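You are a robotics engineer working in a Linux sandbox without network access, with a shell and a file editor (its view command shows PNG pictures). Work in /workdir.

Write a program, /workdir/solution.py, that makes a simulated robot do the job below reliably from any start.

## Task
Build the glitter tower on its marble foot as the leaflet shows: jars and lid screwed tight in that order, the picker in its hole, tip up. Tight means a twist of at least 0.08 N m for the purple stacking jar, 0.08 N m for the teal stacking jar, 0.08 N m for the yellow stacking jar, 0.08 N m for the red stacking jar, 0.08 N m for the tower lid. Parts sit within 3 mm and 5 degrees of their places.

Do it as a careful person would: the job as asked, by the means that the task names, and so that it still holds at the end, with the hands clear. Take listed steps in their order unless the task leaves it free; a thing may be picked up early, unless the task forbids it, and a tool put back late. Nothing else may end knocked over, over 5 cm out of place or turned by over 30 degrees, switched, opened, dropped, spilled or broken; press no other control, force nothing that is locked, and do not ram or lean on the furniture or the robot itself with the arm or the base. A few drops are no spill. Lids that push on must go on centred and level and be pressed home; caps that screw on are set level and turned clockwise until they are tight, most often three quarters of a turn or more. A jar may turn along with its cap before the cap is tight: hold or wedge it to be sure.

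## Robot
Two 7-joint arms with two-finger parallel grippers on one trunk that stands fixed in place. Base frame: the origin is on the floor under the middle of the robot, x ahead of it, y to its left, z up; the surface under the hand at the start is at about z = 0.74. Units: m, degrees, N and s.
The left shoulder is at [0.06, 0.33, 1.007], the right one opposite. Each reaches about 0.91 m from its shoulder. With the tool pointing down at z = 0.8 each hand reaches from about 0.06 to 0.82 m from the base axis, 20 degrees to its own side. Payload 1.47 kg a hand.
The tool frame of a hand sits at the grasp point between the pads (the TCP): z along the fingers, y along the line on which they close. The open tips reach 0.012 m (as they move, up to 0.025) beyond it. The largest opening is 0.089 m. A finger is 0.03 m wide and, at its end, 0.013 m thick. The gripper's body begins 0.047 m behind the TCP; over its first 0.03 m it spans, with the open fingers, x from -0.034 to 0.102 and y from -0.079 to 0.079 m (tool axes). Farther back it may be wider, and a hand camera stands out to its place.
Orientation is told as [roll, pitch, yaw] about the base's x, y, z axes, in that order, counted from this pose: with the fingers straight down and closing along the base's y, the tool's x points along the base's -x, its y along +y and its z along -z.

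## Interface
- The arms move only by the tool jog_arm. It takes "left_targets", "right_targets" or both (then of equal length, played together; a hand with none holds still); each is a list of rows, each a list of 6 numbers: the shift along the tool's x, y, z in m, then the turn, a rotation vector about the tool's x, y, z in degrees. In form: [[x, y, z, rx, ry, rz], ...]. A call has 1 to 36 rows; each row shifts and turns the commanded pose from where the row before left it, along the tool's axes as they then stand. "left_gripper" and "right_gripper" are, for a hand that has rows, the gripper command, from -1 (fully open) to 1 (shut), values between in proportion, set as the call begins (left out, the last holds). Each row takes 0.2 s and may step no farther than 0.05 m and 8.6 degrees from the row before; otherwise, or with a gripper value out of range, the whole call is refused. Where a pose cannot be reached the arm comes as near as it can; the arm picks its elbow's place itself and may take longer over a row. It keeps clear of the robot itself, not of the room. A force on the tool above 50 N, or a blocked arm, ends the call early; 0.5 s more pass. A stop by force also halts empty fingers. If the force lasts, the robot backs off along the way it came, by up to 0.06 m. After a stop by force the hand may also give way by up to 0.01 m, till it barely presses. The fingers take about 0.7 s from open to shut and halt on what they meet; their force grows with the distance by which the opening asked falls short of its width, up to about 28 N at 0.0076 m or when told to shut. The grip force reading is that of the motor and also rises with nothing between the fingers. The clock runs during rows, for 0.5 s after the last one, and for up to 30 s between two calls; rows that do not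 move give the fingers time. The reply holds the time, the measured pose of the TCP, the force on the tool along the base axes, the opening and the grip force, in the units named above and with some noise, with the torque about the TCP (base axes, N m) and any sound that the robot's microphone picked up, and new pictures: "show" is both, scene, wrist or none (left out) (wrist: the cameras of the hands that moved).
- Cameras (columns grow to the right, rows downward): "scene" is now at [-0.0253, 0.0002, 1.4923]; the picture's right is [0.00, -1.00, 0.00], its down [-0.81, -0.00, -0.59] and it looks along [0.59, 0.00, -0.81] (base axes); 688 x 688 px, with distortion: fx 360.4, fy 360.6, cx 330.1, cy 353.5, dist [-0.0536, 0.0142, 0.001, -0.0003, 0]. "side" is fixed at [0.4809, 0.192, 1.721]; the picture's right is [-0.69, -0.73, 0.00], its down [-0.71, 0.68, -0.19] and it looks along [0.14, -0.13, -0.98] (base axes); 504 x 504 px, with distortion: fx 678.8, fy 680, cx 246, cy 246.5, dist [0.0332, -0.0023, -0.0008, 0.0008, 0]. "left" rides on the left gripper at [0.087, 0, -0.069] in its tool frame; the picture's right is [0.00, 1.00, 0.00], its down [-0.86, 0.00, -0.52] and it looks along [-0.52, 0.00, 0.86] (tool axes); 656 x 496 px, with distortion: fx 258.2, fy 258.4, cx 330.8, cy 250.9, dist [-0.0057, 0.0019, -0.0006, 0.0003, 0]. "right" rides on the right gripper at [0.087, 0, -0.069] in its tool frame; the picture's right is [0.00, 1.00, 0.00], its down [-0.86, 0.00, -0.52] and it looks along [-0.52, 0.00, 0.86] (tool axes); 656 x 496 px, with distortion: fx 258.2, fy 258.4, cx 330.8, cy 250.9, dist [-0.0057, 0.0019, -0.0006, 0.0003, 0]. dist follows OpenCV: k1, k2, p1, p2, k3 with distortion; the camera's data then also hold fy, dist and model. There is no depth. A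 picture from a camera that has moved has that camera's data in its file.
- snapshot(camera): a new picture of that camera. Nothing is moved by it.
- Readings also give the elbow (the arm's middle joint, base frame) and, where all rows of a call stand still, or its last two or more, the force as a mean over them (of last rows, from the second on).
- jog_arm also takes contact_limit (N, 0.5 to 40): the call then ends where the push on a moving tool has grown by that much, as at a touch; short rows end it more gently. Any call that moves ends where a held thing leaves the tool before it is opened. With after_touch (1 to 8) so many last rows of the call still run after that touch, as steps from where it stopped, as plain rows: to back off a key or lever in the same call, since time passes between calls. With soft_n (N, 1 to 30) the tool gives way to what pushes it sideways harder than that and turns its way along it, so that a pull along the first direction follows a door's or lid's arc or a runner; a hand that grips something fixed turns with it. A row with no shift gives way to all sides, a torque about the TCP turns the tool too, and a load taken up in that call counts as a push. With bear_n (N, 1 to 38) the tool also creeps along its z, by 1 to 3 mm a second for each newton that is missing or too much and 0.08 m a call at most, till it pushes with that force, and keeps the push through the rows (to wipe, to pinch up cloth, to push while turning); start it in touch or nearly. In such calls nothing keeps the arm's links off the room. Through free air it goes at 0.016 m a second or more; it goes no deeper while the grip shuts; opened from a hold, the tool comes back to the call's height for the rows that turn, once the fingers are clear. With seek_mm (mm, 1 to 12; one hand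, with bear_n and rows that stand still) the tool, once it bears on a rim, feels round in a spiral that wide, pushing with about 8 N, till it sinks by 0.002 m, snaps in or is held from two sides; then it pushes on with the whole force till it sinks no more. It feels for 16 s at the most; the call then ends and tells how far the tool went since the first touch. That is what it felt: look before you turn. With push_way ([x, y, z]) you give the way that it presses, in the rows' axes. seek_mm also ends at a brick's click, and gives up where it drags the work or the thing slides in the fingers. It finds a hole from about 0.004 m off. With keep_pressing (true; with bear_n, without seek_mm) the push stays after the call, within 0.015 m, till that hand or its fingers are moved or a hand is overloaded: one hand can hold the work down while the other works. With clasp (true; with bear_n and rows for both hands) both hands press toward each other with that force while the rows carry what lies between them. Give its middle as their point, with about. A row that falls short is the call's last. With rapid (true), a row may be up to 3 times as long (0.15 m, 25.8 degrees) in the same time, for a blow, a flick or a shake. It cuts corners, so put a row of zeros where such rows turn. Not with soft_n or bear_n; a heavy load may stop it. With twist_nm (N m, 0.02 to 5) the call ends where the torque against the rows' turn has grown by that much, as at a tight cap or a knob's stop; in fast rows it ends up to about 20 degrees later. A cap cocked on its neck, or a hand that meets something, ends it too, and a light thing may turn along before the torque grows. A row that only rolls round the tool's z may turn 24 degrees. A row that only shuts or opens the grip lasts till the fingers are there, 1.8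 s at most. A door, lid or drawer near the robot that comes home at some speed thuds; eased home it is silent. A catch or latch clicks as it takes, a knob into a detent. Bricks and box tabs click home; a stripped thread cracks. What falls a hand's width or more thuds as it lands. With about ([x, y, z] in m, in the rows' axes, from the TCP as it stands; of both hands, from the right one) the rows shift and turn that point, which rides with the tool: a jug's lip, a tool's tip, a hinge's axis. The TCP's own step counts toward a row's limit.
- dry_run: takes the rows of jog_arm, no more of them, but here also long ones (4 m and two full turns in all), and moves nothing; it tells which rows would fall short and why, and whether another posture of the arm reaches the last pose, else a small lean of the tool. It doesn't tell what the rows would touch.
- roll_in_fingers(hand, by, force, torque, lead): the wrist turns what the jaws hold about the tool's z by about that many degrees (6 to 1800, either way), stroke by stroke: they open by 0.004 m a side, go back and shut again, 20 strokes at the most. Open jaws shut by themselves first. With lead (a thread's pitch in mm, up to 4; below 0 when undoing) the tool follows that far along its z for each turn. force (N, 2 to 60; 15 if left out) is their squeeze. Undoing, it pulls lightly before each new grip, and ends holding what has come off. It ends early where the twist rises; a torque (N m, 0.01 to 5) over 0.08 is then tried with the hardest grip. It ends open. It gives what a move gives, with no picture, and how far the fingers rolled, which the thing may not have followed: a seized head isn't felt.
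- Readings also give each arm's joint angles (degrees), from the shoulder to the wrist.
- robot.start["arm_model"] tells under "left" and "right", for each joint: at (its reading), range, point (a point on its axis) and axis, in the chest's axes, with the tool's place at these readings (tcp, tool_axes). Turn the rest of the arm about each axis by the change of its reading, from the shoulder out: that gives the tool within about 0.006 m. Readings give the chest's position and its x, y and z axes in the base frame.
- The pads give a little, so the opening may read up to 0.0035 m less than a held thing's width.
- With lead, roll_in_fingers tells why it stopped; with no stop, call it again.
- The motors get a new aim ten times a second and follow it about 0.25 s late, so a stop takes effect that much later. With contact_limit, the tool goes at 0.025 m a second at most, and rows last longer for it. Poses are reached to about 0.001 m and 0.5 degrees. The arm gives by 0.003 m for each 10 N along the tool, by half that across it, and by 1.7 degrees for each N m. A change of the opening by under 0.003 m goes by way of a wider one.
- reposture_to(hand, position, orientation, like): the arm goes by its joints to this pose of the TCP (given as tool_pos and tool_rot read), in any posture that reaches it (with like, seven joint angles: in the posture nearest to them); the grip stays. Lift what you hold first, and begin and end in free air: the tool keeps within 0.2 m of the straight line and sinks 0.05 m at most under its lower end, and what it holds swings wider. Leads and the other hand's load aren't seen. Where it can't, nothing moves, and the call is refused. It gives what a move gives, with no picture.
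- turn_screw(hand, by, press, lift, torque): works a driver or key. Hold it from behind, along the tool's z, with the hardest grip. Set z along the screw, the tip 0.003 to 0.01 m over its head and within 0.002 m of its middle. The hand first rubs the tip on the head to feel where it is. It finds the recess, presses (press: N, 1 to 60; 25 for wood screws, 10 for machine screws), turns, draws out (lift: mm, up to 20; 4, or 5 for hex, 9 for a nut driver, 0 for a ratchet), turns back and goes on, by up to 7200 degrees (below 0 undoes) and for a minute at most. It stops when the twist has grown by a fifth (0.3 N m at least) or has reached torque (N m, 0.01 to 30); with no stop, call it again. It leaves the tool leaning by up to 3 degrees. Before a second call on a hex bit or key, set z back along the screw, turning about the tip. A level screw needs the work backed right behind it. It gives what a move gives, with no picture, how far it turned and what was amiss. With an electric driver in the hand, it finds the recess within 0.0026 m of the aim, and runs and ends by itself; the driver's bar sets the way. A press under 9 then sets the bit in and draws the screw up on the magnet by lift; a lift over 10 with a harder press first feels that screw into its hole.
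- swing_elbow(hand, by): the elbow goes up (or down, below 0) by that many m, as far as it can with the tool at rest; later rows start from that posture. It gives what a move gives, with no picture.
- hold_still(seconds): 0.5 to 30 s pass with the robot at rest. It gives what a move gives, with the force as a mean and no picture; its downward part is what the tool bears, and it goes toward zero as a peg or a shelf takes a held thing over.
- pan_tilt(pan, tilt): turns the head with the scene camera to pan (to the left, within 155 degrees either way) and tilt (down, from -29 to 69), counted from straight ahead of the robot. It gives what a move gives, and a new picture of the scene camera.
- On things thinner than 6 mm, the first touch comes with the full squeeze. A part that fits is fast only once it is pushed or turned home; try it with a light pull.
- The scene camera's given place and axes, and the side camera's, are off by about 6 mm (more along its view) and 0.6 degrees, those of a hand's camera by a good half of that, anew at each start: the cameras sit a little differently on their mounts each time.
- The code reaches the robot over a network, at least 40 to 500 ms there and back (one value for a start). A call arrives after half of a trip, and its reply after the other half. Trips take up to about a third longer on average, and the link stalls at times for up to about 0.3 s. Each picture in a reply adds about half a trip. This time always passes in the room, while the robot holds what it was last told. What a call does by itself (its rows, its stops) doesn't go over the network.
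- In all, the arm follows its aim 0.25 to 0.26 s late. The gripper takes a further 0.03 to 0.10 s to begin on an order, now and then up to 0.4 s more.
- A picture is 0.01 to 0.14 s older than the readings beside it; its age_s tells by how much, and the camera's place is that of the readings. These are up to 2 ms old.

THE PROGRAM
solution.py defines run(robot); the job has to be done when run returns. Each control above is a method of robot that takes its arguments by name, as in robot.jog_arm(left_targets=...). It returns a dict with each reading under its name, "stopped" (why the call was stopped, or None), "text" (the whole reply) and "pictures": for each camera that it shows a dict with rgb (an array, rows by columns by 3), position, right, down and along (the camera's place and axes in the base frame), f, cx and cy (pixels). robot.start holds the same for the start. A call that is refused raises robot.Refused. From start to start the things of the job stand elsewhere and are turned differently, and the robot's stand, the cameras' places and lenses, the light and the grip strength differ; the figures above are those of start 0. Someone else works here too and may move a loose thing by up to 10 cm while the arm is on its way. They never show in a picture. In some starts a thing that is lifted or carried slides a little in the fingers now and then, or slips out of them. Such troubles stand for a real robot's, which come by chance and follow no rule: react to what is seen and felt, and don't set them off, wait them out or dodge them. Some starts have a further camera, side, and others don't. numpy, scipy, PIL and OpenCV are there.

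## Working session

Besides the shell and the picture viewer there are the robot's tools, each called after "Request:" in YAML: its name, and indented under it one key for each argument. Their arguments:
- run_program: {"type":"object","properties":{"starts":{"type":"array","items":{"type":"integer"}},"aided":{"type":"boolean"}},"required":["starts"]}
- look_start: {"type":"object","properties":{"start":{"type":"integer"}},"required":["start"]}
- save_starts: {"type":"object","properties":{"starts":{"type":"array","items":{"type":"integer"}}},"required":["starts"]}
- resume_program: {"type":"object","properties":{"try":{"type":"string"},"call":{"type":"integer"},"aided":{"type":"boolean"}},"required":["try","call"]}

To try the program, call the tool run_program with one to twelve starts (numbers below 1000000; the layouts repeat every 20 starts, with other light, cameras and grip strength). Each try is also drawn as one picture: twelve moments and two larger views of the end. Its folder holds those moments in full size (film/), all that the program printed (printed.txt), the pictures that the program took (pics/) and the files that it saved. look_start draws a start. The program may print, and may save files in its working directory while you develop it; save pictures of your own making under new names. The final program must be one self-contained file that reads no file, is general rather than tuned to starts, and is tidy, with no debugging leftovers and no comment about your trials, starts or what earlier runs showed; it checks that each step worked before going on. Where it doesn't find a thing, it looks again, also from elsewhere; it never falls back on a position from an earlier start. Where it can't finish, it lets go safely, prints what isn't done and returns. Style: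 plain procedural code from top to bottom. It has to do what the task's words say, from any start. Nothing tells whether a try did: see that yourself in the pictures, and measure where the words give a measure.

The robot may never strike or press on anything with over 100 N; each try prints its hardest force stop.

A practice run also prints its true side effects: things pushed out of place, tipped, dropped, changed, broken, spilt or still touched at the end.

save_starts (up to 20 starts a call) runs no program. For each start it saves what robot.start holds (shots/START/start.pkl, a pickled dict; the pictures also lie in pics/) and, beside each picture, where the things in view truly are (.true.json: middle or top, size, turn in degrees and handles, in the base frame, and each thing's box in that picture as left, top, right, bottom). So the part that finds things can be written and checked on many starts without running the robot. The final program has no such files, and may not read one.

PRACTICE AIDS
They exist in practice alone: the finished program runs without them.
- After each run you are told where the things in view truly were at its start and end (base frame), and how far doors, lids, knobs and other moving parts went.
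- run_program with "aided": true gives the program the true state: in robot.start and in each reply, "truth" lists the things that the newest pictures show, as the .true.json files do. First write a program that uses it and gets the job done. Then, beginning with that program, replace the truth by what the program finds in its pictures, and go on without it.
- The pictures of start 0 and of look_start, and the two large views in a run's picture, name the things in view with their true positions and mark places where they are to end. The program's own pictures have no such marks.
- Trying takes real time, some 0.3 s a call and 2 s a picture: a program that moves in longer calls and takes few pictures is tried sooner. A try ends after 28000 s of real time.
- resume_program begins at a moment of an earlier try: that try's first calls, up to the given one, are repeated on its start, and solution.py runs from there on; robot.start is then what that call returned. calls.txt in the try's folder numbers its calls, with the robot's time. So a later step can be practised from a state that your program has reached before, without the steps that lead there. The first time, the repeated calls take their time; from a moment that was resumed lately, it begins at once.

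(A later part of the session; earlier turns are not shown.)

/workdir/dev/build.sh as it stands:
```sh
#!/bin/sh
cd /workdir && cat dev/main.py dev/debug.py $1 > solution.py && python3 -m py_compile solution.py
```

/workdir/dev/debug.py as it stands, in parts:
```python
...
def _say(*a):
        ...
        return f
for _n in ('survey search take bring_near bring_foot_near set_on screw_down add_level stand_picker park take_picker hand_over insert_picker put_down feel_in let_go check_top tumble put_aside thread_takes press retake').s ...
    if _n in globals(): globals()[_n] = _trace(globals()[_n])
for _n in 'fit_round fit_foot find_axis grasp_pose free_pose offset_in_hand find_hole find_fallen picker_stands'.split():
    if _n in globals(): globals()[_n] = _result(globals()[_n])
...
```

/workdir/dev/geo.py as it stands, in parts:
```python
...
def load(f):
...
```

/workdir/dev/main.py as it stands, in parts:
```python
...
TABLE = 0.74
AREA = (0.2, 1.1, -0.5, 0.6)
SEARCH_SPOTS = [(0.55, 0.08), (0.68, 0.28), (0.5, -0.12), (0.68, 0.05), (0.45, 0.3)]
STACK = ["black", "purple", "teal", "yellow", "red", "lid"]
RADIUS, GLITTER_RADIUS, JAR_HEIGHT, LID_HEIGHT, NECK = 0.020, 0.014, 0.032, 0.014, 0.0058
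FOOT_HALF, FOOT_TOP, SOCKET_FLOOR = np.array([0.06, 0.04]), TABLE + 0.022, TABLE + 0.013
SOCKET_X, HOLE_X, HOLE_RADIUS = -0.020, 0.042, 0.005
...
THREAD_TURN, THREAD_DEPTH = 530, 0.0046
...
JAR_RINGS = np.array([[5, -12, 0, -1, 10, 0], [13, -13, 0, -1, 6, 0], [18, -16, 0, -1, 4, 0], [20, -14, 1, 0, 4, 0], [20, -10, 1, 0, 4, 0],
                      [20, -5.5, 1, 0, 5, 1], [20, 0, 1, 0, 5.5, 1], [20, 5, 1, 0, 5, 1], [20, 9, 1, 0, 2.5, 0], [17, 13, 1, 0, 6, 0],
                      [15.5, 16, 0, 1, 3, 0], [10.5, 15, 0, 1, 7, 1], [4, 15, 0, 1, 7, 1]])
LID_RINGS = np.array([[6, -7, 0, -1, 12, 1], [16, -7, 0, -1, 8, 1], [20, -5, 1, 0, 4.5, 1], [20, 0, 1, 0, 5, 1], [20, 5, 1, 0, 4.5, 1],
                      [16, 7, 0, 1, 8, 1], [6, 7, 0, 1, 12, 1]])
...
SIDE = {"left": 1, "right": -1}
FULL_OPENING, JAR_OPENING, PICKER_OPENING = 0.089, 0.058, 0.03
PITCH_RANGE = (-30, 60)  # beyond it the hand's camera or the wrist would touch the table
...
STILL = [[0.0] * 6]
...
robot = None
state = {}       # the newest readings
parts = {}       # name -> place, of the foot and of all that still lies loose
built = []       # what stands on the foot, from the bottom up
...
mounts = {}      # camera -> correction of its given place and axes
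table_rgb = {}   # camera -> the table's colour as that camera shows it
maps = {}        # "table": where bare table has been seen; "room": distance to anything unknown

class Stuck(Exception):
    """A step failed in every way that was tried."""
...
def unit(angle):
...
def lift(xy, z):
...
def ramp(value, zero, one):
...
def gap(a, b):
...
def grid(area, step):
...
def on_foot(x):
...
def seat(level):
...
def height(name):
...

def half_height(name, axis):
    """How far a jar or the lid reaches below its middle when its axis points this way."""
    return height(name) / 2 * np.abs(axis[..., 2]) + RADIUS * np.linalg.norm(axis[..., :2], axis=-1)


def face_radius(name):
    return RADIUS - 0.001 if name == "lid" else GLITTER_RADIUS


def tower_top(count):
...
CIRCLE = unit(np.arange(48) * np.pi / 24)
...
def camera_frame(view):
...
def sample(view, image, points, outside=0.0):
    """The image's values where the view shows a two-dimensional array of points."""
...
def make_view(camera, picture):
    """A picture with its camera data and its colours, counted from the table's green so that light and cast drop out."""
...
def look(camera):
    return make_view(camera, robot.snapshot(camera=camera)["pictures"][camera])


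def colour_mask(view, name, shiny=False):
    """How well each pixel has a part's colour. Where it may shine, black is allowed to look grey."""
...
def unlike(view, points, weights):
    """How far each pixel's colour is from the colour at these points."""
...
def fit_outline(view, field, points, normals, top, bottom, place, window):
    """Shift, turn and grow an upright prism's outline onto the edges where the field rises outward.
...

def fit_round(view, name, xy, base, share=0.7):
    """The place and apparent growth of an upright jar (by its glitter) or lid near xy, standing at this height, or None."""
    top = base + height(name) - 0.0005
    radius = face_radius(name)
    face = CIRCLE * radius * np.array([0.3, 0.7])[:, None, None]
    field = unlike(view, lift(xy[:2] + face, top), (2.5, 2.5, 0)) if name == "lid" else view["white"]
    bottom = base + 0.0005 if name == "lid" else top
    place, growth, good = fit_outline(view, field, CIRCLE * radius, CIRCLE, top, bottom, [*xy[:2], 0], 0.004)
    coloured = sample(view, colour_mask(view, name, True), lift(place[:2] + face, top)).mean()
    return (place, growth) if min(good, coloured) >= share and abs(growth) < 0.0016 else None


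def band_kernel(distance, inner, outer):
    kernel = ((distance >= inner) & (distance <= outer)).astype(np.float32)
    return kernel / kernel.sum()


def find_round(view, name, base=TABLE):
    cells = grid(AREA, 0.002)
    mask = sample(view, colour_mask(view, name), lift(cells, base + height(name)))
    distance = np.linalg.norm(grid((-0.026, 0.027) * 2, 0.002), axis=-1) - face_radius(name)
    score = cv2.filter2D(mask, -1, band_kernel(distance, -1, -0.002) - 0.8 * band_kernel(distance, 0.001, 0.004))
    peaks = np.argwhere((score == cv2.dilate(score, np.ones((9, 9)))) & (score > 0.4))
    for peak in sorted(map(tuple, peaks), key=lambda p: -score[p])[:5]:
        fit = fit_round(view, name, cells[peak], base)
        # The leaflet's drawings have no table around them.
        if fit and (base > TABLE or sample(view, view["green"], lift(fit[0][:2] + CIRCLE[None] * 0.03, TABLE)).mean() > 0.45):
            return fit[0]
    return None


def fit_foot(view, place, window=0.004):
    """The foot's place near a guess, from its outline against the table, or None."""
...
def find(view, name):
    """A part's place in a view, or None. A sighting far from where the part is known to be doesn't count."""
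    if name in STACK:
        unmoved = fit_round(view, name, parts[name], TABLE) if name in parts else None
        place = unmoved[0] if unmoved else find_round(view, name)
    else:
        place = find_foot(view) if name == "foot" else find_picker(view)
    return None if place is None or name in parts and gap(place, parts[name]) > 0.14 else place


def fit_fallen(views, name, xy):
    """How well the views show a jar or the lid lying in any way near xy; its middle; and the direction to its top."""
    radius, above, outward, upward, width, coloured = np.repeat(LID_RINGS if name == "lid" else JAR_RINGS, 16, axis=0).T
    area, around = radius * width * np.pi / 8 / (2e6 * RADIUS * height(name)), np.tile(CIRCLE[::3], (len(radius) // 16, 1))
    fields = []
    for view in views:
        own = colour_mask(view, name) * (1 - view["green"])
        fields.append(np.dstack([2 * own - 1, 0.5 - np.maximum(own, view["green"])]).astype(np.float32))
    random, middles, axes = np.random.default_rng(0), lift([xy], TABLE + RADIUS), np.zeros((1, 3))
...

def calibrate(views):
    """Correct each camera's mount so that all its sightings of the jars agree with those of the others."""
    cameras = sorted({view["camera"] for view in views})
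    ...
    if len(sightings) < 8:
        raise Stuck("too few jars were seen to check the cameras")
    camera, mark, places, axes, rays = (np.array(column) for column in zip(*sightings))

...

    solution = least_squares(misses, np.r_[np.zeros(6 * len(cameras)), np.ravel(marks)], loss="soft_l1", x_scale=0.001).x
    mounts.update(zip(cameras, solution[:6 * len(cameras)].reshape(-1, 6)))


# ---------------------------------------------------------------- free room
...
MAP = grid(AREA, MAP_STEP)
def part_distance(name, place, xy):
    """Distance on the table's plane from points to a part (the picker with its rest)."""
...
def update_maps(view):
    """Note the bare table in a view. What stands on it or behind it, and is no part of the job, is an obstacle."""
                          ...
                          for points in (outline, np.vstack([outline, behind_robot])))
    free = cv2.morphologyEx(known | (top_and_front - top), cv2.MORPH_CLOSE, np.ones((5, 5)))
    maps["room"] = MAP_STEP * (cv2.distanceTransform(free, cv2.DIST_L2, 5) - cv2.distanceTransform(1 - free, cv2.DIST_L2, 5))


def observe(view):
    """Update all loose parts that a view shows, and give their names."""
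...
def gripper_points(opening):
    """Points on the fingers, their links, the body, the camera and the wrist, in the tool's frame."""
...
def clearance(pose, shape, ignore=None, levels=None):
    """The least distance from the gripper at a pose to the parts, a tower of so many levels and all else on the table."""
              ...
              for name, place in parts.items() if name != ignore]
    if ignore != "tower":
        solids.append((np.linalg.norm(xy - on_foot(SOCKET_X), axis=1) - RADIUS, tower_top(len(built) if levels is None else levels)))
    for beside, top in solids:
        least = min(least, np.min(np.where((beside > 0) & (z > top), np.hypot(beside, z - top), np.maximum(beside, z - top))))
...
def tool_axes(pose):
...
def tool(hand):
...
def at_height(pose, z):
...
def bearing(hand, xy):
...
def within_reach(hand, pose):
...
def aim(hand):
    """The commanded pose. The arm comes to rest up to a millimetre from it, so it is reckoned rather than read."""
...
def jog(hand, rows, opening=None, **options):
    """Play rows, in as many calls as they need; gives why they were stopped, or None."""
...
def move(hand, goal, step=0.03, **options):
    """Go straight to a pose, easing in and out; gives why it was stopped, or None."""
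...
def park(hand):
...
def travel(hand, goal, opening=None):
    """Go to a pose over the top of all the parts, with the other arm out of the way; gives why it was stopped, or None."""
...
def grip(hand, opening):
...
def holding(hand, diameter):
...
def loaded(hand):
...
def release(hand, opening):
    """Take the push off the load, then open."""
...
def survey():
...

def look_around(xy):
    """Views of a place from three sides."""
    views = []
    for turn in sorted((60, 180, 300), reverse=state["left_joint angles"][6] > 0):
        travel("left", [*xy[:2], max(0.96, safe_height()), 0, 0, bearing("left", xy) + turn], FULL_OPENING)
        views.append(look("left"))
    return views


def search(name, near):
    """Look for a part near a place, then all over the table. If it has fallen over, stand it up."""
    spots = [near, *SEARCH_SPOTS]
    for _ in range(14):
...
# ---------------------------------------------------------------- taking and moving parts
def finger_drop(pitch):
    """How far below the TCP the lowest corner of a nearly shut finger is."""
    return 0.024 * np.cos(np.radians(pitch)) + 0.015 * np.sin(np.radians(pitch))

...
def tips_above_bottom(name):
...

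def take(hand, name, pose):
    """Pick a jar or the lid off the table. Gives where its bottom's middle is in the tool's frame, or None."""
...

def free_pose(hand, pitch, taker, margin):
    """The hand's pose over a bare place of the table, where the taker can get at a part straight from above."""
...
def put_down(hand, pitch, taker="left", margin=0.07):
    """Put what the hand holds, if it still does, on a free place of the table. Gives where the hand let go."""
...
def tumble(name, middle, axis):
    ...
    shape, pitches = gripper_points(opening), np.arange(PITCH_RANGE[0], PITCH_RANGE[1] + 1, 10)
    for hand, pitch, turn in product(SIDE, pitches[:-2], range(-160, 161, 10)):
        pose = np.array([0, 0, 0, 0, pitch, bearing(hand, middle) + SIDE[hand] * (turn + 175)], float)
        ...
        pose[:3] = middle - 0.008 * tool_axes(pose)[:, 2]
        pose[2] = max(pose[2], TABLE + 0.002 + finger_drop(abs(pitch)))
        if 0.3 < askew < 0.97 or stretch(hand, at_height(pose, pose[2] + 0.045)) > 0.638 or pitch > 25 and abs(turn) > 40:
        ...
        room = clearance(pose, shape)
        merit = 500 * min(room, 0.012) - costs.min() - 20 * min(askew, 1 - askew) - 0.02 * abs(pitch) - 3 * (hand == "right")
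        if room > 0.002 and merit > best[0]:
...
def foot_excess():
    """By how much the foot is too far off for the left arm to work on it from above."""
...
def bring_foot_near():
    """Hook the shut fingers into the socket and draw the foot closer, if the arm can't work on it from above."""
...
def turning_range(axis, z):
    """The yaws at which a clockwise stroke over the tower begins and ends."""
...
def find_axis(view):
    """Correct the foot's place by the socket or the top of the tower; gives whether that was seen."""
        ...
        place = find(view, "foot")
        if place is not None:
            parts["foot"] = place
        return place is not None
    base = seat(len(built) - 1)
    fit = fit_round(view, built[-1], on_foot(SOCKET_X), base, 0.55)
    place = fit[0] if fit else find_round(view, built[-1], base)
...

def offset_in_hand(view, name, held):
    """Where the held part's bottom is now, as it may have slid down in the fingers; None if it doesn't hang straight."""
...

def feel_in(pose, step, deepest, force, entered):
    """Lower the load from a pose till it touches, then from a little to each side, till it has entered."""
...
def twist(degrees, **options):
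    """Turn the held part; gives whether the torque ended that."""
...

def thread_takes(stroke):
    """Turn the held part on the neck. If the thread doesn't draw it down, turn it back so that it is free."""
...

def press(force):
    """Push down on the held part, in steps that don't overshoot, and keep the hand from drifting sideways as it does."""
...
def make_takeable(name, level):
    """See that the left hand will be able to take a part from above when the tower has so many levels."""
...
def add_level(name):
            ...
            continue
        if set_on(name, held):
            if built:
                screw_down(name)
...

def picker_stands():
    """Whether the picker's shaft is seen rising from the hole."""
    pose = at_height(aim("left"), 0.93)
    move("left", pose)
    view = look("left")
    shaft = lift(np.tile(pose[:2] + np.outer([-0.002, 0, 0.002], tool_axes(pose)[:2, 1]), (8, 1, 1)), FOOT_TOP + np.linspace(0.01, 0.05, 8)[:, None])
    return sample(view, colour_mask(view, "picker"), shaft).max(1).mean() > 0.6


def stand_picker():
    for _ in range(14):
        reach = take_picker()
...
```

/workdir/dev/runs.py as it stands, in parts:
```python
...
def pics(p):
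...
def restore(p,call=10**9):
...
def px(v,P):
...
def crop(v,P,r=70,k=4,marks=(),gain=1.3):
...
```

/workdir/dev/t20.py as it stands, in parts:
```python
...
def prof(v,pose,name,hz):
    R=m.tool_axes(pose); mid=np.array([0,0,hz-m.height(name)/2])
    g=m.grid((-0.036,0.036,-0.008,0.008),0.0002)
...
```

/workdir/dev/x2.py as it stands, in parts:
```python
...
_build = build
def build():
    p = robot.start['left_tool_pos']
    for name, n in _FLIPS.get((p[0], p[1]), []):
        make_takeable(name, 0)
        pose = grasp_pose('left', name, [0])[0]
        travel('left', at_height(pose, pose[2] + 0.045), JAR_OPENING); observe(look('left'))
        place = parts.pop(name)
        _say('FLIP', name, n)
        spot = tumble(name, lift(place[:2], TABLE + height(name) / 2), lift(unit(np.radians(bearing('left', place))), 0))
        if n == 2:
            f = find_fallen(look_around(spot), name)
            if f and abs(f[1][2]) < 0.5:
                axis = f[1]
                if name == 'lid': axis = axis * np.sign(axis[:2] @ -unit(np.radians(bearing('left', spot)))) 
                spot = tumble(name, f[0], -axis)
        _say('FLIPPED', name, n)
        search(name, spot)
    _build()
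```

```bash
cd /workdir/dev; python3 - <<'E'
s=open('t20.py').read()
s=s.replace("    R=m.tool_axes(pose); mid","    ax=v['axes']; R=ax@np.array([[0,1,0],[-.857,0,-.515],[-.515,0,.857]]); pose=v['place']-R@[.087,0,-.069]; mid")
open('t20.py','w').write(s)
E
python3 t20.py; cat > t21.py <<'E'
import pickle,cv2,numpy as np
out=pickle.load(open('/tmp/prof.pkl','rb'))
def G(X,w,s): return np.linalg.norm(np.gradient(cv2.GaussianBlur(X*np.float32(w),(1,0),sigmaX=0.1,sigmaY=s),axis=0),axis=1)[:,None]
for w,p,half,lid,rng in [((1,1,1),1,120,0,60),((2,2,1),.5,110,0,60),((1,1,1),1,100,1,60),((1,1,1),.5,110,1,60),((3,1,.5),.5,110,1,60),((3,1,.5),.5,110,1,25),((1,1,1),.5,110,1,25),((1,0,0),.5,110,1,25)]:
  res=[]
  for run,c,name,d,A,B in out:
    if (name=='lid')!=lid or np.abs(d).max()>20: continue
    A,B=G(A,w,2)**p,G(B,w,2)**p
    r=cv2.matchTemplate(B[180-half-rng:180+half+rng,None].astype(np.float32),A[180-half:180+half,None].astype(np.float32),cv2.TM_CCOEFF_NORMED)[:,0]
    res.append(((r.argmax()-rng)*0.2,r.max(),np.abs(d).max()>1.6))
  R=np.array(res); ok=R[R[:,2]==0]
  print(w,p,half,lid,rng,'still',np.percentile(ok[:,0],[0,5,50,95,100]).round(1),'corr',ok[:,1].min().round(2),'slid',R[R[:,2]==1,0].round(1))
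E
python3 t21.py
```

```text
(1, 1, 1) 1 120 0 60 still [-0.6 -0.1  0.   0.2  1.6] corr 0.7 slid [ 3.2  7.8  2.  -2.   2.6 -2.4]
(2, 2, 1) 0.5 110 0 60 still [-0.6  0.   0.   0.2  1.6] corr 0.86 slid [ 3.2  7.8  2.  -2.   2.6 -2.4]
(1, 1, 1) 1 100 1 60 still [-1.6 -0.6  0.2  4.6  4.8] corr 0.59 slid []
(1, 1, 1) 0.5 110 1 60 still [-0.6 -0.3  0.   1.6  5.6] corr 0.56 slid []
(3, 1, 0.5) 0.5 110 1 60 still [-0.4 -0.4  0.   0.4  1. ] corr 0.76 slid []
(3, 1, 0.5) 0.5 110 1 25 still [-0.4 -0.4  0.   0.4  1. ] corr 0.76 slid []
(1, 1, 1) 0.5 110 1 25 still [-0.6 -0.3  0.   0.4  0.6] corr 0.56 slid []
(1, 0, 0) 0.5 110 1 25 still [-0.6 -0.4  0.   0.2  1. ] corr 0.72 slid []
```

```bash
cd /workdir; cp dev/main.py dev/main_v3.py; python3 - <<'E'
s=open('dev/main.py').read()
def rep(a,b):
    global s
    assert s.count(a)==1,(s.count(a),a)
    s=s.replace(a,b)
def between(a,b,new):
    global s
    i=s.index(a); j=s.index(b,i); s=s[:i]+new+s[j:]
rep('''    return make_view(camera, robot.snapshot(camera=camera)["pictures"][camera])
''','''    state.update(robot.snapshot(camera=camera))
    return make_view(camera, state["pictures"][camera])
''')
between('def fit_round(','def band_kernel','''def hollow(view, xy, z):
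    """Whether the lid's face at this height is its underside, where a dark recess lies within the rim."""
    recess, rim = sample(view, view["colour"], lift(xy[:2] + CIRCLE * np.array([0.0135, 0.018])[:, None, None], z))[..., 2]
    return np.percentile(rim - recess, 60) > 0.35


def fit_round(view, name, xy, base, share=0.7):
    """The place of an upright jar (by its glitter) or lid near xy, standing at this height, or None."""
    top, radius = base + height(name) - 0.0005, face_radius(name)
    face = CIRCLE * radius * np.array([0.3, 0.7])[:, None, None]
    if name == "lid":  # its top edge is rounded off, and its bottom edge blends into its shadow
        field, edges = unlike(view, lift(xy[:2] + face, top), (2.5, 2.5, 0)), (top - 0.0015, base - 0.001)
    else:
        field, edges = view["white"], (top, top)
    place, growth, good = fit_outline(view, field, CIRCLE * radius, CIRCLE, *edges, [*xy[:2], 0], 0.004)
    coloured = sample(view, colour_mask(view, name, True), lift(place[:2] + face, top)).mean()
    fits = min(good, coloured) >= share and abs(growth) < 0.0016 and not (name == "lid" and hollow(view, place, top))
    return place if fits else None


def has_slid(before, after):
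    """Whether the edges of a held part lie in other rows in a later picture of the hand's camera."""
    column, first, last = round(before["cx"]), round(before["cy"] + 0.07 * before["fy"]), round(before["cy"] + 0.44 * before["fy"])
    strips = (view["colour"][:, column - 17:column + 18].mean(1) * np.float32([3, 1.5, 0.7]) for view in (before, after))
    old, new = (np.sqrt(np.linalg.norm(np.gradient(strip, axis=0), axis=1)) for strip in strips)
    match = cv2.matchTemplate(new[first - 25:last + 25], old[first:last], cv2.TM_CCOEFF_NORMED)
    return abs(match.argmax() - 25) > 2


''')
rep('''        fit = fit_round(view, name, cells[peak], base)
        # The leaflet's drawings have no table around them.
        if fit and (base > TABLE or sample(view, view["green"], lift(fit[0][:2] + CIRCLE[None] * 0.03, TABLE)).mean() > 0.45):
            return fit[0]
''','''        place = fit_round(view, name, cells[peak], base)
        # The leaflet's drawings have no table around them.
        if place is not None and (base > TABLE or sample(view, view["green"], lift(place[:2] + CIRCLE[None] * 0.03, TABLE)).mean() > 0.45):
            return place
''')
rep('''def find_round(view, name, base=TABLE):
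    cells = grid(AREA, 0.002)
''','''def find_round(view, name, base=TABLE, expected=None):
    """The place of an upright jar or lid that stands at this height, where it is expected or else anywhere; or None."""
    place = None if expected is None else fit_round(view, name, expected, base, 0.6)
    if place is not None:
        return place
    cells = grid(AREA, 0.002)
''')
rep('''        unmoved = fit_round(view, name, parts[name], TABLE) if name in parts else None
        place = unmoved[0] if unmoved else find_round(view, name)
''','''        place = find_round(view, name, TABLE, parts.get(name))
''')
between('def fit_fallen(','def calibrate','''def fit_fallen(views, name, guess):
    """How well the views show a jar or the lid lying in any way near a point; its middle; and the direction to its top."""
    radius, above, outward, upward, width, coloured = np.repeat(LID_RINGS if name == "lid" else JAR_RINGS, 16, axis=0).T
    around, fields = np.tile(CIRCLE[::3], (len(radius) // 16, 1)), []
    for view in views:
        own = colour_mask(view, name) * (1 - view["green"])
        fields.append(np.dstack([2 * own - 1, 0.5 - np.maximum(own, view["green"]), own]).astype(np.float32))
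    random, middles, axes = np.random.default_rng(0), np.array([guess]), np.zeros((1, 3))
    for spread in np.geomspace(1, 0.03, 10):
        parents = random.integers(len(middles), size=900)
        middles, axes = middles[parents] + random.normal(0, 0.012 * spread, (900, 3)), axes[parents] + random.normal(0, 0.8 * spread, (900, 3))
        axes /= np.linalg.norm(axes, axis=1, keepdims=True)
        middles[:, 2] = np.maximum(middles[:, 2], TABLE - 0.001 + extent(name, axes[:, 2]))
        radial = circle_about(axes, around)
        points = middles[:, None] + 0.001 * (radius[:, None] * radial + above[:, None] * axes[:, None])
        normals = outward[:, None] * radial + upward[:, None] * axes[:, None]
        scores = []
        for view, field in zip(views, fields):
            rays = camera_frame(view)[0] - middles
            rays /= np.linalg.norm(rays, axis=1, keepdims=True)
            areas = np.maximum(np.einsum("nkj,nj->nk", normals, rays), 0) * radius * width
            seen = sample(view, field, points)
            beside = circle_about(rays, CIRCLE[::3])
            halo = middles[:, None] + beside * (0.002 + extent(name, np.einsum("nkj,nj->nk", beside, axes)))[..., None]
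            scores.append((areas * np.where(coloured, seen[..., 0], seen[..., 1])).sum(1) / areas.sum(1) - sample(view, field, halo)[..., 2].mean(1))
        score = np.sort(scores, axis=0)[-2:].mean(0)  # it may be hidden in a view
        best = np.argsort(-score)[:40]
        middles, axes = middles[best], axes[best]
    return score[best[0]], middles[0], axes[0]


def find_fallen(views, name):
    """The middle of a jar or the lid that lies in any way on the table, foot or tower, and the direction to its top; or None."""
    seen = [sample(view, colour_mask(view, name) * (1 - view["green"]), lift(MAP, TABLE + RADIUS)) for view in views]
    seen = np.median([cv2.GaussianBlur(each, (0, 0), 2.5) for each in seen], axis=0) * maps["top"]
    peaks = np.argwhere((seen == cv2.dilate(seen, np.ones((9, 9)))) & (seen > 0.03))
    guesses = [lift(MAP[peak], TABLE + RADIUS) for peak in sorted(map(tuple, peaks), key=lambda peak: -seen[peak])[:4]]
    guesses += [lift(on_foot(SOCKET_X), tower_top(len(built)) + 0.01)] if built else []
    score, middle, axis = max((fit_fallen(views, name, guess) for guess in guesses), key=lambda fit: fit[0], default=(0, None, None))
    if score < 0.4:
        return None
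    if name == "lid" and abs(axis[2]) > 0.9:
        upside_down = sum(hollow(view, middle, middle[2] + LID_HEIGHT / 2) for view in views) >= 2
        axis = axis * np.sign(axis[2]) * (-1 if upside_down else 1)
    return middle, axis


''')
between('def half_height(','def face_radius','''def extent(name, cosine):
    """How far a jar or the lid reaches from its middle in a direction with this cosine to its axis."""
    return height(name) / 2 * np.abs(cosine) + RADIUS * np.sqrt(np.maximum(1 - cosine ** 2, 0))


def circle_about(axes, circle):
    """For each of the unit vectors, a unit circle's points in the plane across it."""
    side = np.cross(axes, [0.6, 0.7, 0.1])
    side /= np.linalg.norm(side, axis=1, keepdims=True)
    return circle @ np.stack([side, np.cross(axes, side)], 1)


''')
rep('''    free = cv2.morphologyEx(known | (top_and_front - top), cv2.MORPH_CLOSE, np.ones((5, 5)))
''','''    free = cv2.morphologyEx(known | (top_and_front - top), cv2.MORPH_CLOSE, np.ones((5, 5)))
    maps["top"] = top
''')
rep('''maps = {}        # "table": where bare table has been seen; "room": distance to anything unknown''','''maps = {}        # "table": where bare table has been seen; "top": the whole table top; "room": distance to anything unknown''')
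rep('''    if ignore != "tower":
        solids.append((np.linalg.norm(xy - on_foot(SOCKET_X), axis=1) - RADIUS, tower_top(len(built) if levels is None else levels)))
''','''    levels = len(built) if levels is None else levels
    if levels and ignore != "tower":
        solids.append((np.linalg.norm(xy - on_foot(SOCKET_X), axis=1) - RADIUS, tower_top(levels)))
''')
between('def look_around(','def search(','''def look_around(xy):
    """Slanting views of a place from three sides."""
    views, shape = [], gripper_points(FULL_OPENING)
    for turn in sorted((60, 180, 300), reverse=state["left_joint angles"][6] > 0):
        yaw = bearing("left", xy) + turn
        poses = [within_reach("left", [*(xy[:2] - back * unit(np.radians(yaw))), 0.95, 0, 0, yaw]) for back in (0.08, 0.04, 0, -0.04, -0.08)]
        travel("left", max(poses, key=lambda pose: min(clearance(pose, shape), 0.005)), FULL_OPENING)
        views.append(look("left"))
    return views


''')
rep('0.015 * np.sin(np.radians(pitch))','0.015 * np.sin(np.radians(abs(pitch)))')
rep('finger_drop(abs(pitch))','finger_drop(pitch)')
between('def take(hand','def free_pose','''def grasp(hand, name, pose, base):
    """Close the hand on an upright jar or lid that stands near a pose, at this height.

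    Gives where its bottom's middle is in the tool's frame, or None.
    """
    move(hand, at_height(pose, pose[2] + 0.035))
    place = fit_round(look(hand), name, pose, base)
    if place is None or gap(place, pose) > 0.003 or move(hand, np.r_[place[:2], pose[2:]], 0.004, contact_limit=6):
        return None
    grip(hand, 0)
    if not holding(hand, 2 * RADIUS):
        grip(hand, JAR_OPENING)
        return None
    pose = tool(hand)
    return (lift(place[:2], base) - pose[:3]) @ tool_axes(pose) * [1, 0, 1]


def take(hand, name, pose):
    """Grip a jar or the lid on the table. Gives where its bottom's middle is in the tool's frame, or None."""
    if travel(hand, at_height(pose, pose[2] + 0.045), JAR_OPENING):
        return None
    if name not in observe(look(hand)):
        search(name, pose)
        return None
    if gap(parts[name], pose) > 0.012 or clearance(np.r_[parts[name][:2], pose[2:]], gripper_points(JAR_OPENING), name) < 0.001:
        return None
    held = grasp(hand, name, np.r_[parts[name][:2], pose[2:]], TABLE)
    if held is not None:
        del parts[name]
    return held


''')
rep('''    for hand, pitch, turn in product(SIDE, pitches[:-2], range(-160, 161, 10)):''','''    for hand, pitch, turn, higher in product(SIDE, pitches[:-2], range(-160, 161, 10), (0, 0.006, 0.012)):''')
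rep('''        pose[2] = max(pose[2], TABLE + 0.002 + finger_drop(pitch))
''','''        pose[2] = max(pose[2], TABLE + 0.002 + finger_drop(pitch)) + higher
''')
rep('''- 0.02 * abs(pitch) - 3 * (hand == "right")''','''- 0.02 * abs(pitch) - 1000 * higher - 3 * (hand == "right")''')
between('''    base = seat(len(built) - 1)
    fit = fit_round(view, built[-1]''','''    if place is not None:
        parts["foot"][:2] +=''','''    place = find_round(view, built[-1], seat(len(built) - 1), on_foot(SOCKET_X))
''')
between('def offset_in_hand(','def feel_in','')
between('def thread_takes(','def press(','''def sinks_by_thread(degrees):
    """Turn the held part under a light push; gives whether it went down or up as on a thread."""
    start = tool("left")[2]
    twist(degrees, bear_n=8, twist_nm=0.3)
    return (start - tool("left")[2]) / degrees > 0.45 * THREAD_DEPTH / THREAD_TURN and loaded("left")


def thread_takes(stroke):
    """Turn the held part on the neck, part of the way back and on again. If it doesn't follow the thread, turn it free."""
    turned_on = 0
    for degrees in (stroke, -stroke / 2, stroke / 2):
        turned_on += degrees
        if not sinks_by_thread(degrees):
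            twist(-turned_on - 20, bear_n=8, twist_nm=0.3)
            jog("left", STILL * 4, bear_n=1)
            return False
    return True


def set_on(name, held):
    """Carry the held part over, and lower it into the socket or start it on the top jar's thread. Gives whether that worked."""
    level, gripped = len(built), look("left")
    for _ in range(5):
        axis = on_foot(SOCKET_X)
        if not built and foot_excess() > 0:
            return False
        first, last = turning_range(axis, seat(level) + held[2]) if built else [bearing("left", axis) + 180] * 2
        if travel("left", [*axis, tower_top(level) + held[2] + 0.05, 0, 0, first]) or not holding("left", 2 * RADIUS):
            return False
        view = look("left")
        if has_slid(gripped, view) or not find_axis(view):
            return False
        if gap(on_foot(SOCKET_X), axis) > 0.008:
            continue
        rim = tower_top(level) + held[2]
        pose = np.array([*on_foot(SOCKET_X), rim + 0.005, 0, 0, first])
        pose[:2] -= (tool_axes(pose) @ held)[:2]
        if move("left", pose, 0.006, contact_limit=5) or not holding("left", 2 * RADIUS):
            return False
        view = look("left")
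        if has_slid(gripped, view):
            return False
        if built:
            return feel_in(pose, 0.0013, rim - 0.009, 3, lambda: thread_takes(first - last))
        place = fit_foot(view, parts["foot"])
        if place is not None and gap(place, parts["foot"]) < 0.003:
            return feel_in(pose, 0.0017, rim - 0.015, 6, lambda: tool("left")[2] < rim - 0.0055)
    return False


def start_where_it_fell(name):
    """If the part has slipped out right over its place and stands there, grip it again. Gives whether it is in or started."""
    axis, base = on_foot(SOCKET_X), seat(len(built)) + THREAD_DEPTH * bool(built)
    if loaded("left") or gap(tool("left"), axis) > 0.03:
        return False
    z = base + finger_drop(0) + tips_above_bottom(name)
    first, last = turning_range(axis, z)
    travel("left", [*axis, z + 0.06, 0, 0, first], JAR_OPENING)
    place = fit_round(look("left"), name, axis, base)
    if place is None or gap(place, axis) > 0.004 or grasp("left", name, np.array([*place[:2], z, 0, 0, first]), base) is None:
        return False
    return not built or thread_takes(first - last)


''')
rep('''        if set_on(name, held):
            if built:''','''        if set_on(name, held) or start_where_it_fell(name):
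            if built:''')
between('def picker_stands(','def stand_picker','''def picker_stands():
    """Whether the picker's shaft is seen rising from the hole. Seen so steeply it looks paler and redder."""
    pose = at_height(aim("left"), 0.93)
    move("left", pose)
    view = look("left")
    shaft = lift(np.tile(pose[:2] + np.outer([-0.002, 0, 0.002], tool_axes(pose)[:2, 1]), (8, 1, 1)), FOOT_TOP + np.linspace(0.02, 0.05, 8)[:, None])
    orange = ramp(view["saturation"], 0.2, 0.3) * ramp(np.abs(view["hue"] + 43), 28, 22)
    return sample(view, orange, shaft).max(1).mean() > 0.6


''')
open('dev/main.py','w').write(s)
d=open('dev/debug.py').read()
d=d.replace("press retake","press start_where_it_fell").replace("offset_in_hand","has_slid sinks_by_thread")
open('dev/debug.py','w').write(d)
E
grep -n "fit\[0\]\|half_height" dev/main.py; cd dev; cat > t18.py <<'E'
from runs import *
import time
def snaps(p,c): 
    k=sorted(x for x in pics(p) if x<=c); return k[-3:]
for p,name,call in [('020_start1','yellow',155),('020_start3','purple',150),('020_start3','teal',150),('020_start3','black',150),('020_start3','lid',150),('020_start3','yellow',150),('024_start8','black',53),('024_start8','black',62),('024_start8','black',82),('024_start8','black',100),('024_start9','teal',52),('024_start9','teal',68),('024_start9','teal',76),('024_start10','lid',58),('024_start10','red',82),('024_start7','lid',55),('024_start12','black',101)]:
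    restore(p,call); V=[view(p,c) for c in snaps(p,call)]; m.update_maps(V[0]); t=time.time()
    _f=m.fit_fallen; log=[]
    def f(*a): r=_f(*a); log.append(round(float(r[0]),2)); return r
    m.fit_fallen=f; r=m.find_fallen(V,name); m.fit_fallen=_f
    print(p,name,len(V),log,r and (r[0].round(4),'tilt %.0f az %.0f'%(np.degrees(np.arccos(r[1][2])),np.degrees(np.arctan2(r[1][1],r[1][0])))),'%.1fs'%(time.time()-t))
E
python3 t18.py
```

```text
402:    score, middle, axis = max((fit_fallen(views, name, guess) for guess in guesses), key=lambda fit: fit[0], default=(0, None, None))
020_start1 yellow 3 [0.44, 0.3, 0.36, 0.36, 0.28] (array([0.7256, 0.2206, 0.7555]), 'tilt 178 az 63') 10.1s
020_start3 purple 3 [0.52, 0.37, 0.39, 0.33] (array([0.5766, 0.1047, 0.7645]), 'tilt 124 az -139') 8.0s
020_start3 teal 3 [0.41, 0.35, 0.33] (array([0.4664, 0.1566, 0.7595]), 'tilt 14 az -77') 8.8s
020_start3 black 3 [0.25, 0.24, 0.18, 0.15, 0.33] None 7.9s
020_start3 lid 3 [0.98, 0.79, -0.11, -0.15, -1.0] (array([0.7005, 0.1239, 0.7476]), 'tilt 4 az 80') 4.5s
020_start3 yellow 3 [0.61, 0.33, 0.29, 0.38, 0.33] (array([ 0.6482, -0.0403,  0.7568]), 'tilt 5 az -20') 9.7s
024_start8 black 3 [0.17, 0.39, 0.12, 0.41] (array([0.5242, 0.1065, 0.7658]), 'tilt 144 az -103') 5.9s
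024_start8 black 3 [0.1, 0.45, 0.42, 0.45] (array([0.4926, 0.083 , 0.7648]), 'tilt 121 az 57') 4.4s
024_start8 black 3 [0.22, 0.5, 0.5, 0.32] (array([0.2234, 0.0095, 0.7671]), 'tilt 127 az 97') 4.0s
024_start8 black 3 [0.42, 0.25, 0.25, 0.4] (array([0.4967, 0.2604, 0.7866]), 'tilt 116 az 43') 4.4s
024_start9 teal 3 [] None 0.0s
024_start9 teal 3 [0.34, 0.41] (array([ 0.8927, -0.182 ,  0.7801]), 'tilt 117 az -45') 2.7s
024_start9 teal 3 [] None 0.0s
024_start10 lid 3 [0.99, 0.0, -0.52] (array([0.5263, 0.2362, 0.7512]), 'tilt 165 az -86') 2.9s
024_start10 red 3 [0.57, 0.42] (array([0.7201, 0.2854, 0.7594]), 'tilt 88 az -7') 3.3s
024_start7 lid 3 [0.99, -0.05] (array([0.7382, 0.3399, 0.7514]), 'tilt 16 az -132') 1.9s
024_start12 black 3 [0.65, 0.13, 0.25, 0.39] (array([0.6806, 0.2589, 0.7713]), 'tilt 20 az 117') 6.3s
```

```bash
cd /workdir/dev; cat > t22.py <<'E'
from runs import *
def snaps(p,c): 
    k=sorted(x for x in pics(p) if x<=c); return k[-3:]
rows=[]
for p,name,call,P in [('024_start8','black',53,(.586,.217,.76)),('024_start9','teal',52,(.671,.249,.76)),('024_start9','teal',68,(.671,.249,.76)),('020_start1','yellow',155,(.7256,.2206,.756))]:
    restore(p,call); ims=[]
    for c in snaps(p,call):
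        v=view(p,c); q=px(v,np.array(P))[0].astype(int); r=36
        ims.append(cv2.resize(crop(v,np.array(P),r,1),(160,160),interpolation=cv2.INTER_CUBIC))
        M=np.dstack([0*v['green'],v['green']*120,m.colour_mask(v,name)*255]).astype(np.uint8)
        M=cv2.copyMakeBorder(M,r,r,r,r,0)[q[1]:q[1]+2*r,q[0]:q[0]+2*r]
        ims.append(cv2.resize(M,(160,160),interpolation=cv2.INTER_NEAREST))
    rows.append(np.hstack(ims))
cv2.imwrite('../v/a.png',np.vstack(rows))
E
python3 t22.py
```

```text
(no output)
```

View /workdir/v/a.png

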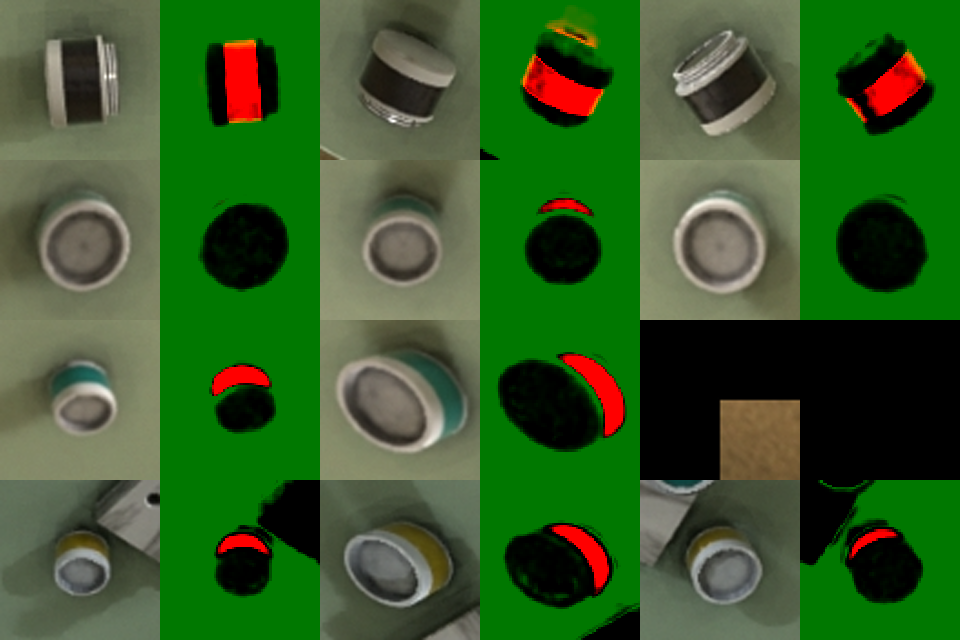

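```bash
cd /workdir; python3 - <<'E'
s=open('dev/main.py').read()
def rep(a,b):
    global s
    assert s.count(a)==1,(s.count(a),a)
    s=s.replace(a,b)
rep('''np.dstack([2 * own - 1, 0.5 - np.maximum(own, view["green"]), own])''','''np.dstack([own, 1 - np.maximum(own, view["green"])])''')
rep('''            areas = np.maximum(np.einsum("nkj,nj->nk", normals, rays), 0) * radius * width
            seen = sample(view, field, points)
''','''            areas = np.maximum(np.einsum("nkj,nj->nk", normals, rays), 0) * radius * width * np.pi / 8
            seen = sample(view, field, points)
            colour = (areas * seen[..., 0]) @ coloured / (areas @ coloured + 60)
            white = ((areas * seen[..., 1]) @ (1 - coloured) + 1) / (areas @ (1 - coloured) + 1)
''')
rep('''            scores.append((areas * np.where(coloured, seen[..., 0], seen[..., 1])).sum(1) / areas.sum(1) - sample(view, field, halo)[..., 2].mean(1))
        score = np.sort(scores, axis=0)[-2:].mean(0)  # it may be hidden in a view
''','''            scores.append((colour + 0.1) * white * (1 - sample(view, field, halo)[..., 0].mean(1)) ** 2)
        score = np.sort(scores, axis=0).T @ [0.2, 0.5, 0.3]  # it may be hidden in one view
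''')
rep('''    seen = [sample(view, colour_mask(view, name) * (1 - view["green"]), lift(MAP, TABLE + RADIUS)) for view in views]
    seen = np.median([cv2.GaussianBlur(each, (0, 0), 2.5) for each in seen], axis=0) * maps["top"]
    peaks = np.argwhere((seen == cv2.dilate(seen, np.ones((9, 9)))) & (seen > 0.03))
    guesses = [lift(MAP[peak], TABLE + RADIUS) for peak in sorted(map(tuple, peaks), key=lambda peak: -seen[peak])[:4]]
''','''    cells = lift(MAP, TABLE + RADIUS)
    solid = np.min([sample(view, 1 - view["green"], cells, 1.0) for view in views], axis=0) * cv2.erode(maps["top"], np.ones((5, 5)))
    seen = [cv2.GaussianBlur(sample(view, colour_mask(view, name) * (1 - view["green"]), cells), (0, 0), 3) for view in views]
    seen = np.median(seen, axis=0) * cv2.GaussianBlur(solid, (0, 0), 2)
    peaks = np.argwhere((seen == cv2.dilate(seen, np.ones((9, 9)))) & (seen > 0.005))
    guesses = [cells[peak] for peak in sorted(map(tuple, peaks), key=lambda peak: -seen[peak])[:5]]
''')
open('dev/main.py','w').write(s)
E
cd dev; python3 t18.py
```

```text
020_start1 yellow 3 [0.66, 0.17, 0.24, 0.15] (array([0.7259, 0.2203, 0.7557]), 'tilt 178 az 17') 5.9s
020_start3 purple 3 [0.73, 0.2, 0.26, 0.14, 0.1] (array([0.577 , 0.1057, 0.7646]), 'tilt 129 az -137') 7.2s
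020_start3 teal 3 [0.28, 0.26, 0.1] None 4.3s
020_start3 black 3 [0.19, 0.21, 0.12, 0.13, 0.76, 0.76] (array([0.575 , 0.0156, 0.7685]), 'tilt 9 az -134') 10.8s
020_start3 lid 3 [0.84, 1.04, 0.27, 0.32, 0.24, 0.1] (array([0.7003, 0.1235, 0.748 ]), 'tilt 6 az 67') 6.3s
020_start3 yellow 3 [0.72, 0.22, 0.19, 0.1] (array([ 0.6491, -0.0409,  0.7562]), 'tilt 4 az 149') 5.7s
024_start8 black 3 [0.21, 0.57, 0.12, 0.47, 0.35] (array([0.5843, 0.2147, 0.7596]), 'tilt 91 az 144') 6.8s
024_start8 black 3 [0.19, 0.35, 0.1] None 2.4s
024_start8 black 3 [0.26, 0.34, 0.47, 0.16, 0.47] (array([0.516 , 0.042 , 0.7607]), 'tilt 97 az 62') 7.2s
024_start8 black 3 [0.18, 0.23, 0.17] None 5.6s
024_start9 teal 3 [] None 0.1s
024_start9 teal 3 [0.31, 0.51, 0.15] (array([0.671 , 0.2492, 0.7557]), 'tilt 178 az 55') 4.8s
024_start9 teal 3 [0.17] None 1.4s
024_start10 lid 3 [1.05, 0.3, 0.3] (array([0.5281, 0.2348, 0.7533]), 'tilt 23 az -13') 2.4s
024_start10 red 3 [0.77, 0.15] (array([0.7208, 0.284 , 0.7607]), 'tilt 97 az 172') 2.5s
024_start7 lid 3 [1.05, 0.32] (array([0.7386, 0.3398, 0.7507]), 'tilt 11 az -148') 1.5s
024_start12 black 3 [0.21, 0.81, 0.26, 0.05, 0.25] (array([0.6796, 0.2617, 0.7671]), 'tilt 9 az 156') 5.4s
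```

```bash
cd /workdir; python3 - <<'E'
s=open('dev/main.py').read()
def rep(a,b):
    global s
    assert s.count(a)==1,(s.count(a),a)
    s=s.replace(a,b)
rep('''    for spread in np.geomspace(1, 0.03, 10):
        parents = random.integers(len(middles), size=900)
        middles, axes = middles[parents] + random.normal(0, 0.012 * spread, (900, 3)), axes[parents] + random.normal(0, 0.8 * spread, (900, 3))
        axes /= np.linalg.norm(axes, axis=1, keepdims=True)
        middles[:, 2] = np.maximum(middles[:, 2], TABLE - 0.001 + extent(name, axes[:, 2]))
''','''    for spread in np.geomspace(1, 0.04, 12):
        parents = random.integers(len(middles), size=600)
        middles, axes = middles[parents] + random.normal(0, 0.012 * spread, (600, 3)), axes[parents] + random.normal(0, 0.8 * spread, (600, 3))
        axes /= np.linalg.norm(axes, axis=1, keepdims=True)
        over_foot = part_distance("foot", parts["foot"], middles[:, :2]) < 0.01
        middles[:, 2] = np.maximum(middles[:, 2] * over_foot, TABLE - 0.0005 + extent(name, axes[:, 2]))
''')
rep('''        score = np.sort(scores, axis=0).T @ [0.2, 0.5, 0.3]  # it may be hidden in one view
        best = np.argsort(-score)[:40]
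''','''        buried = ((part_distance("foot", parts["foot"], points[..., :2]) < -0.002) & (points[..., 2] < FOOT_TOP - 0.002)
                  & (np.linalg.norm(points[..., :2] - on_foot(SOCKET_X), axis=-1) > RADIUS + 0.003))
        score = np.sort(scores, axis=0).T @ [0.2, 0.5, 0.3] / (1 + 15 * buried.mean(1))  # it may be hidden in one view
        best = np.argsort(-score)[:25]
''')
rep('''    if name == "lid" and abs(axis[2]) > 0.9:
        upside_down = sum(hollow(view, middle, middle[2] + LID_HEIGHT / 2) for view in views) >= 2
        axis = axis * np.sign(axis[2]) * (-1 if upside_down else 1)
''','''    if name == "lid" and abs(axis[2]) > 0.85:
        upside_down = sum(hollow(view, middle, middle[2] + LID_HEIGHT - extent(name, axis[2])) for view in views) >= 2
        axis = np.array([0, 0, -1.0 if upside_down else 1.0])
''')
open('dev/main.py','w').write(s)
E
cd dev; python3 t18.py
```

```text
020_start1 yellow 3 [0.65, 0.17, 0.19, 0.15] (array([0.7253, 0.22  , 0.7563]), 'tilt 178 az 36') 8.6s
020_start3 purple 3 [0.72, 0.17, 0.26, 0.14, 0.1] (array([0.5769, 0.1047, 0.7651]), 'tilt 125 az -138') 7.1s
020_start3 teal 3 [0.28, 0.24, 0.1] None 5.0s
020_start3 black 3 [0.14, 0.2, 0.12, 0.12, 0.75, 0.76] (array([0.574 , 0.0138, 0.7685]), 'tilt 5 az -172') 10.4s
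020_start3 lid 3 [0.45, 1.04, 0.26, 0.31, 0.25, 0.1] (array([0.7001, 0.1236, 0.7482]), 'tilt 0 az 0') 5.1s
020_start3 yellow 3 [0.72, 0.22, 0.16, 0.1] (array([ 0.6491, -0.0409,  0.7565]), 'tilt 3 az 148') 6.1s
024_start8 black 3 [0.2, 0.57, 0.14, 0.42, 0.36] (array([0.5842, 0.2149, 0.7597]), 'tilt 91 az 144') 7.4s
024_start8 black 3 [0.19, 0.24, 0.1] None 4.3s
024_start8 black 3 [0.26, 0.33, 0.29, 0.16, 0.35] None 5.5s
024_start8 black 3 [0.1, 0.22, 0.15] None 2.7s
024_start9 teal 3 [] None 0.1s
024_start9 teal 3 [0.32, 0.5, 0.14] (array([0.6707, 0.249 , 0.7557]), 'tilt 179 az 108') 3.2s
024_start9 teal 3 [0.17] None 1.1s
024_start10 lid 3 [1.04, 0.28, 0.29] (array([0.5282, 0.2349, 0.7535]), 'tilt 180 az 0') 2.8s
024_start10 red 3 [0.76, 0.15] (array([0.7202, 0.2854, 0.7595]), 'tilt 90 az -7') 3.1s
024_start7 lid 3 [1.05, 0.32] (array([0.7388, 0.3404, 0.7506]), 'tilt 0 az 0') 2.5s
024_start12 black 3 [0.2, 0.53, 0.76, 0.05, 0.23] (array([0.6805, 0.2589, 0.7724]), 'tilt 19 az 124') 12.0s
```

```bash
cd /workdir; python3 - <<'E'
s=open('dev/main.py').read()
def rep(a,b):
    global s
    assert s.count(a)==1,(s.count(a),a)
    s=s.replace(a,b)
def between(a,b,new):
    global s
    i=s.index(a); j=s.index(b,i) if b else len(s); s=s[:i]+new+s[j:]
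rep('''        upside_down = sum(hollow(view, middle, middle[2] + LID_HEIGHT - extent(name, axis[2])) for view in views) >= 2
''','''        middle[2] += LID_HEIGHT / 2 - extent(name, axis[2])
        upside_down = sum(hollow(view, middle, middle[2] + LID_HEIGHT / 2) for view in views) >= 2
''')
rep("if score < 0.4:","if score < 0.45:")
rep('''    """Correct each camera's mount so that all its sightings of the jars agree with those of the others."""''',
'''    """Correct each camera's mount so that its sightings of the jars agree with all others; gives whether there were enough."""''')
rep('''        raise Stuck("too few jars were seen to check the cameras")
''','''        return False
''')
rep('''    mounts.update(zip(cameras, solution[:6 * len(cameras)].reshape(-1, 6)))
''','''    mounts.update(zip(cameras, solution[:6 * len(cameras)].reshape(-1, 6)))
    return True
''')
rep('''    calibrate(views)
    maps.clear()''','''    spots = list(SEARCH_SPOTS)
    while not calibrate(views):
        if not spots:
            raise Stuck("the jars were not found")
        views += look_around(spots.pop(0))
    maps.clear()''')
between('def build():',None,'''def build():
    bring_foot_near()
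    for level, name in enumerate(STACK):
        make_takeable(name, level)
    for name in STACK:
        add_level(name)
    stand_picker()


def let_go():
    """Put down what the hands still hold and take them clear."""
    for hand in sorted(SIDE, key=loaded, reverse=True):
        if loaded(hand) and gap(tool(hand), on_foot(SOCKET_X)) < 0.01 and tool(hand)[2] < tower_top(len(built)) + 0.04:
            release(hand, JAR_OPENING)
        elif loaded(hand):
            put_down(hand, PITCH_RANGE[1] if hand == "left" and built == STACK else 0)
        park(hand)


def run(given_robot):
    global robot
    robot = given_robot
    for store in (state, parts, built, aims, mounts, table_rgb, maps):
        store.clear()
    state.update(robot.start)
    try:
        survey()
        build()
        print("Done: the tower is screwed together and the picker stands in its hole.")
    except (Stuck, robot.Refused) as reason:
        print(f"Not done: {', '.join(STACK[len(built):] + ['picker'])} not in place, because {reason}.")
    let_go()
''')
open('dev/main.py','w').write(s)
x=open('dev/x2.py').read()
x+='''
_DROPS = {(0.3832, 0.0806): {0: 0.02, 1: 0.0, 3: 0.03, 5: 0.01}, (0.3721, 0.1226): {'hand': 1, 'insert': 1}}
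_feel_in, _hand_over, _insert = feel_in, hand_over, insert_picker
def _drops():
    p = robot.start['left_tool_pos']; return _DROPS.get((p[0], p[1]), {})
def feel_in(pose, *a):
    if len(built) in _drops():
        _say('DROP', len(built)); move('left', at_height(pose, pose[2] + _drops().pop(len(built)))); grip('left', 0.05); return False
    return _feel_in(pose, *a)
def hand_over(r):
    if _drops().pop('hand', 0):
        _say('DROP picker'); move('right', aim('right') + np.r_[-0.02, 0.05, 0.12, 0, 0, 0]); grip('right', 0.03); return False
    return _hand_over(r)
def insert_picker():
    if _drops().pop('insert', 0):
        _say('DROP picker 2'); move('left', [*aim('left')[:2], 1.03, 0, 0, 180]); move('left', [*(on_foot(HOLE_X) + [-0.03, 0.07]), 0.95, 0, 0, 180]); grip('left', 0.03); return False
    return _insert()
'''
open('dev/x2.py','w').write(x)
E
sh dev/build.sh dev/x2.py && echo ok
```

```text
ok
```

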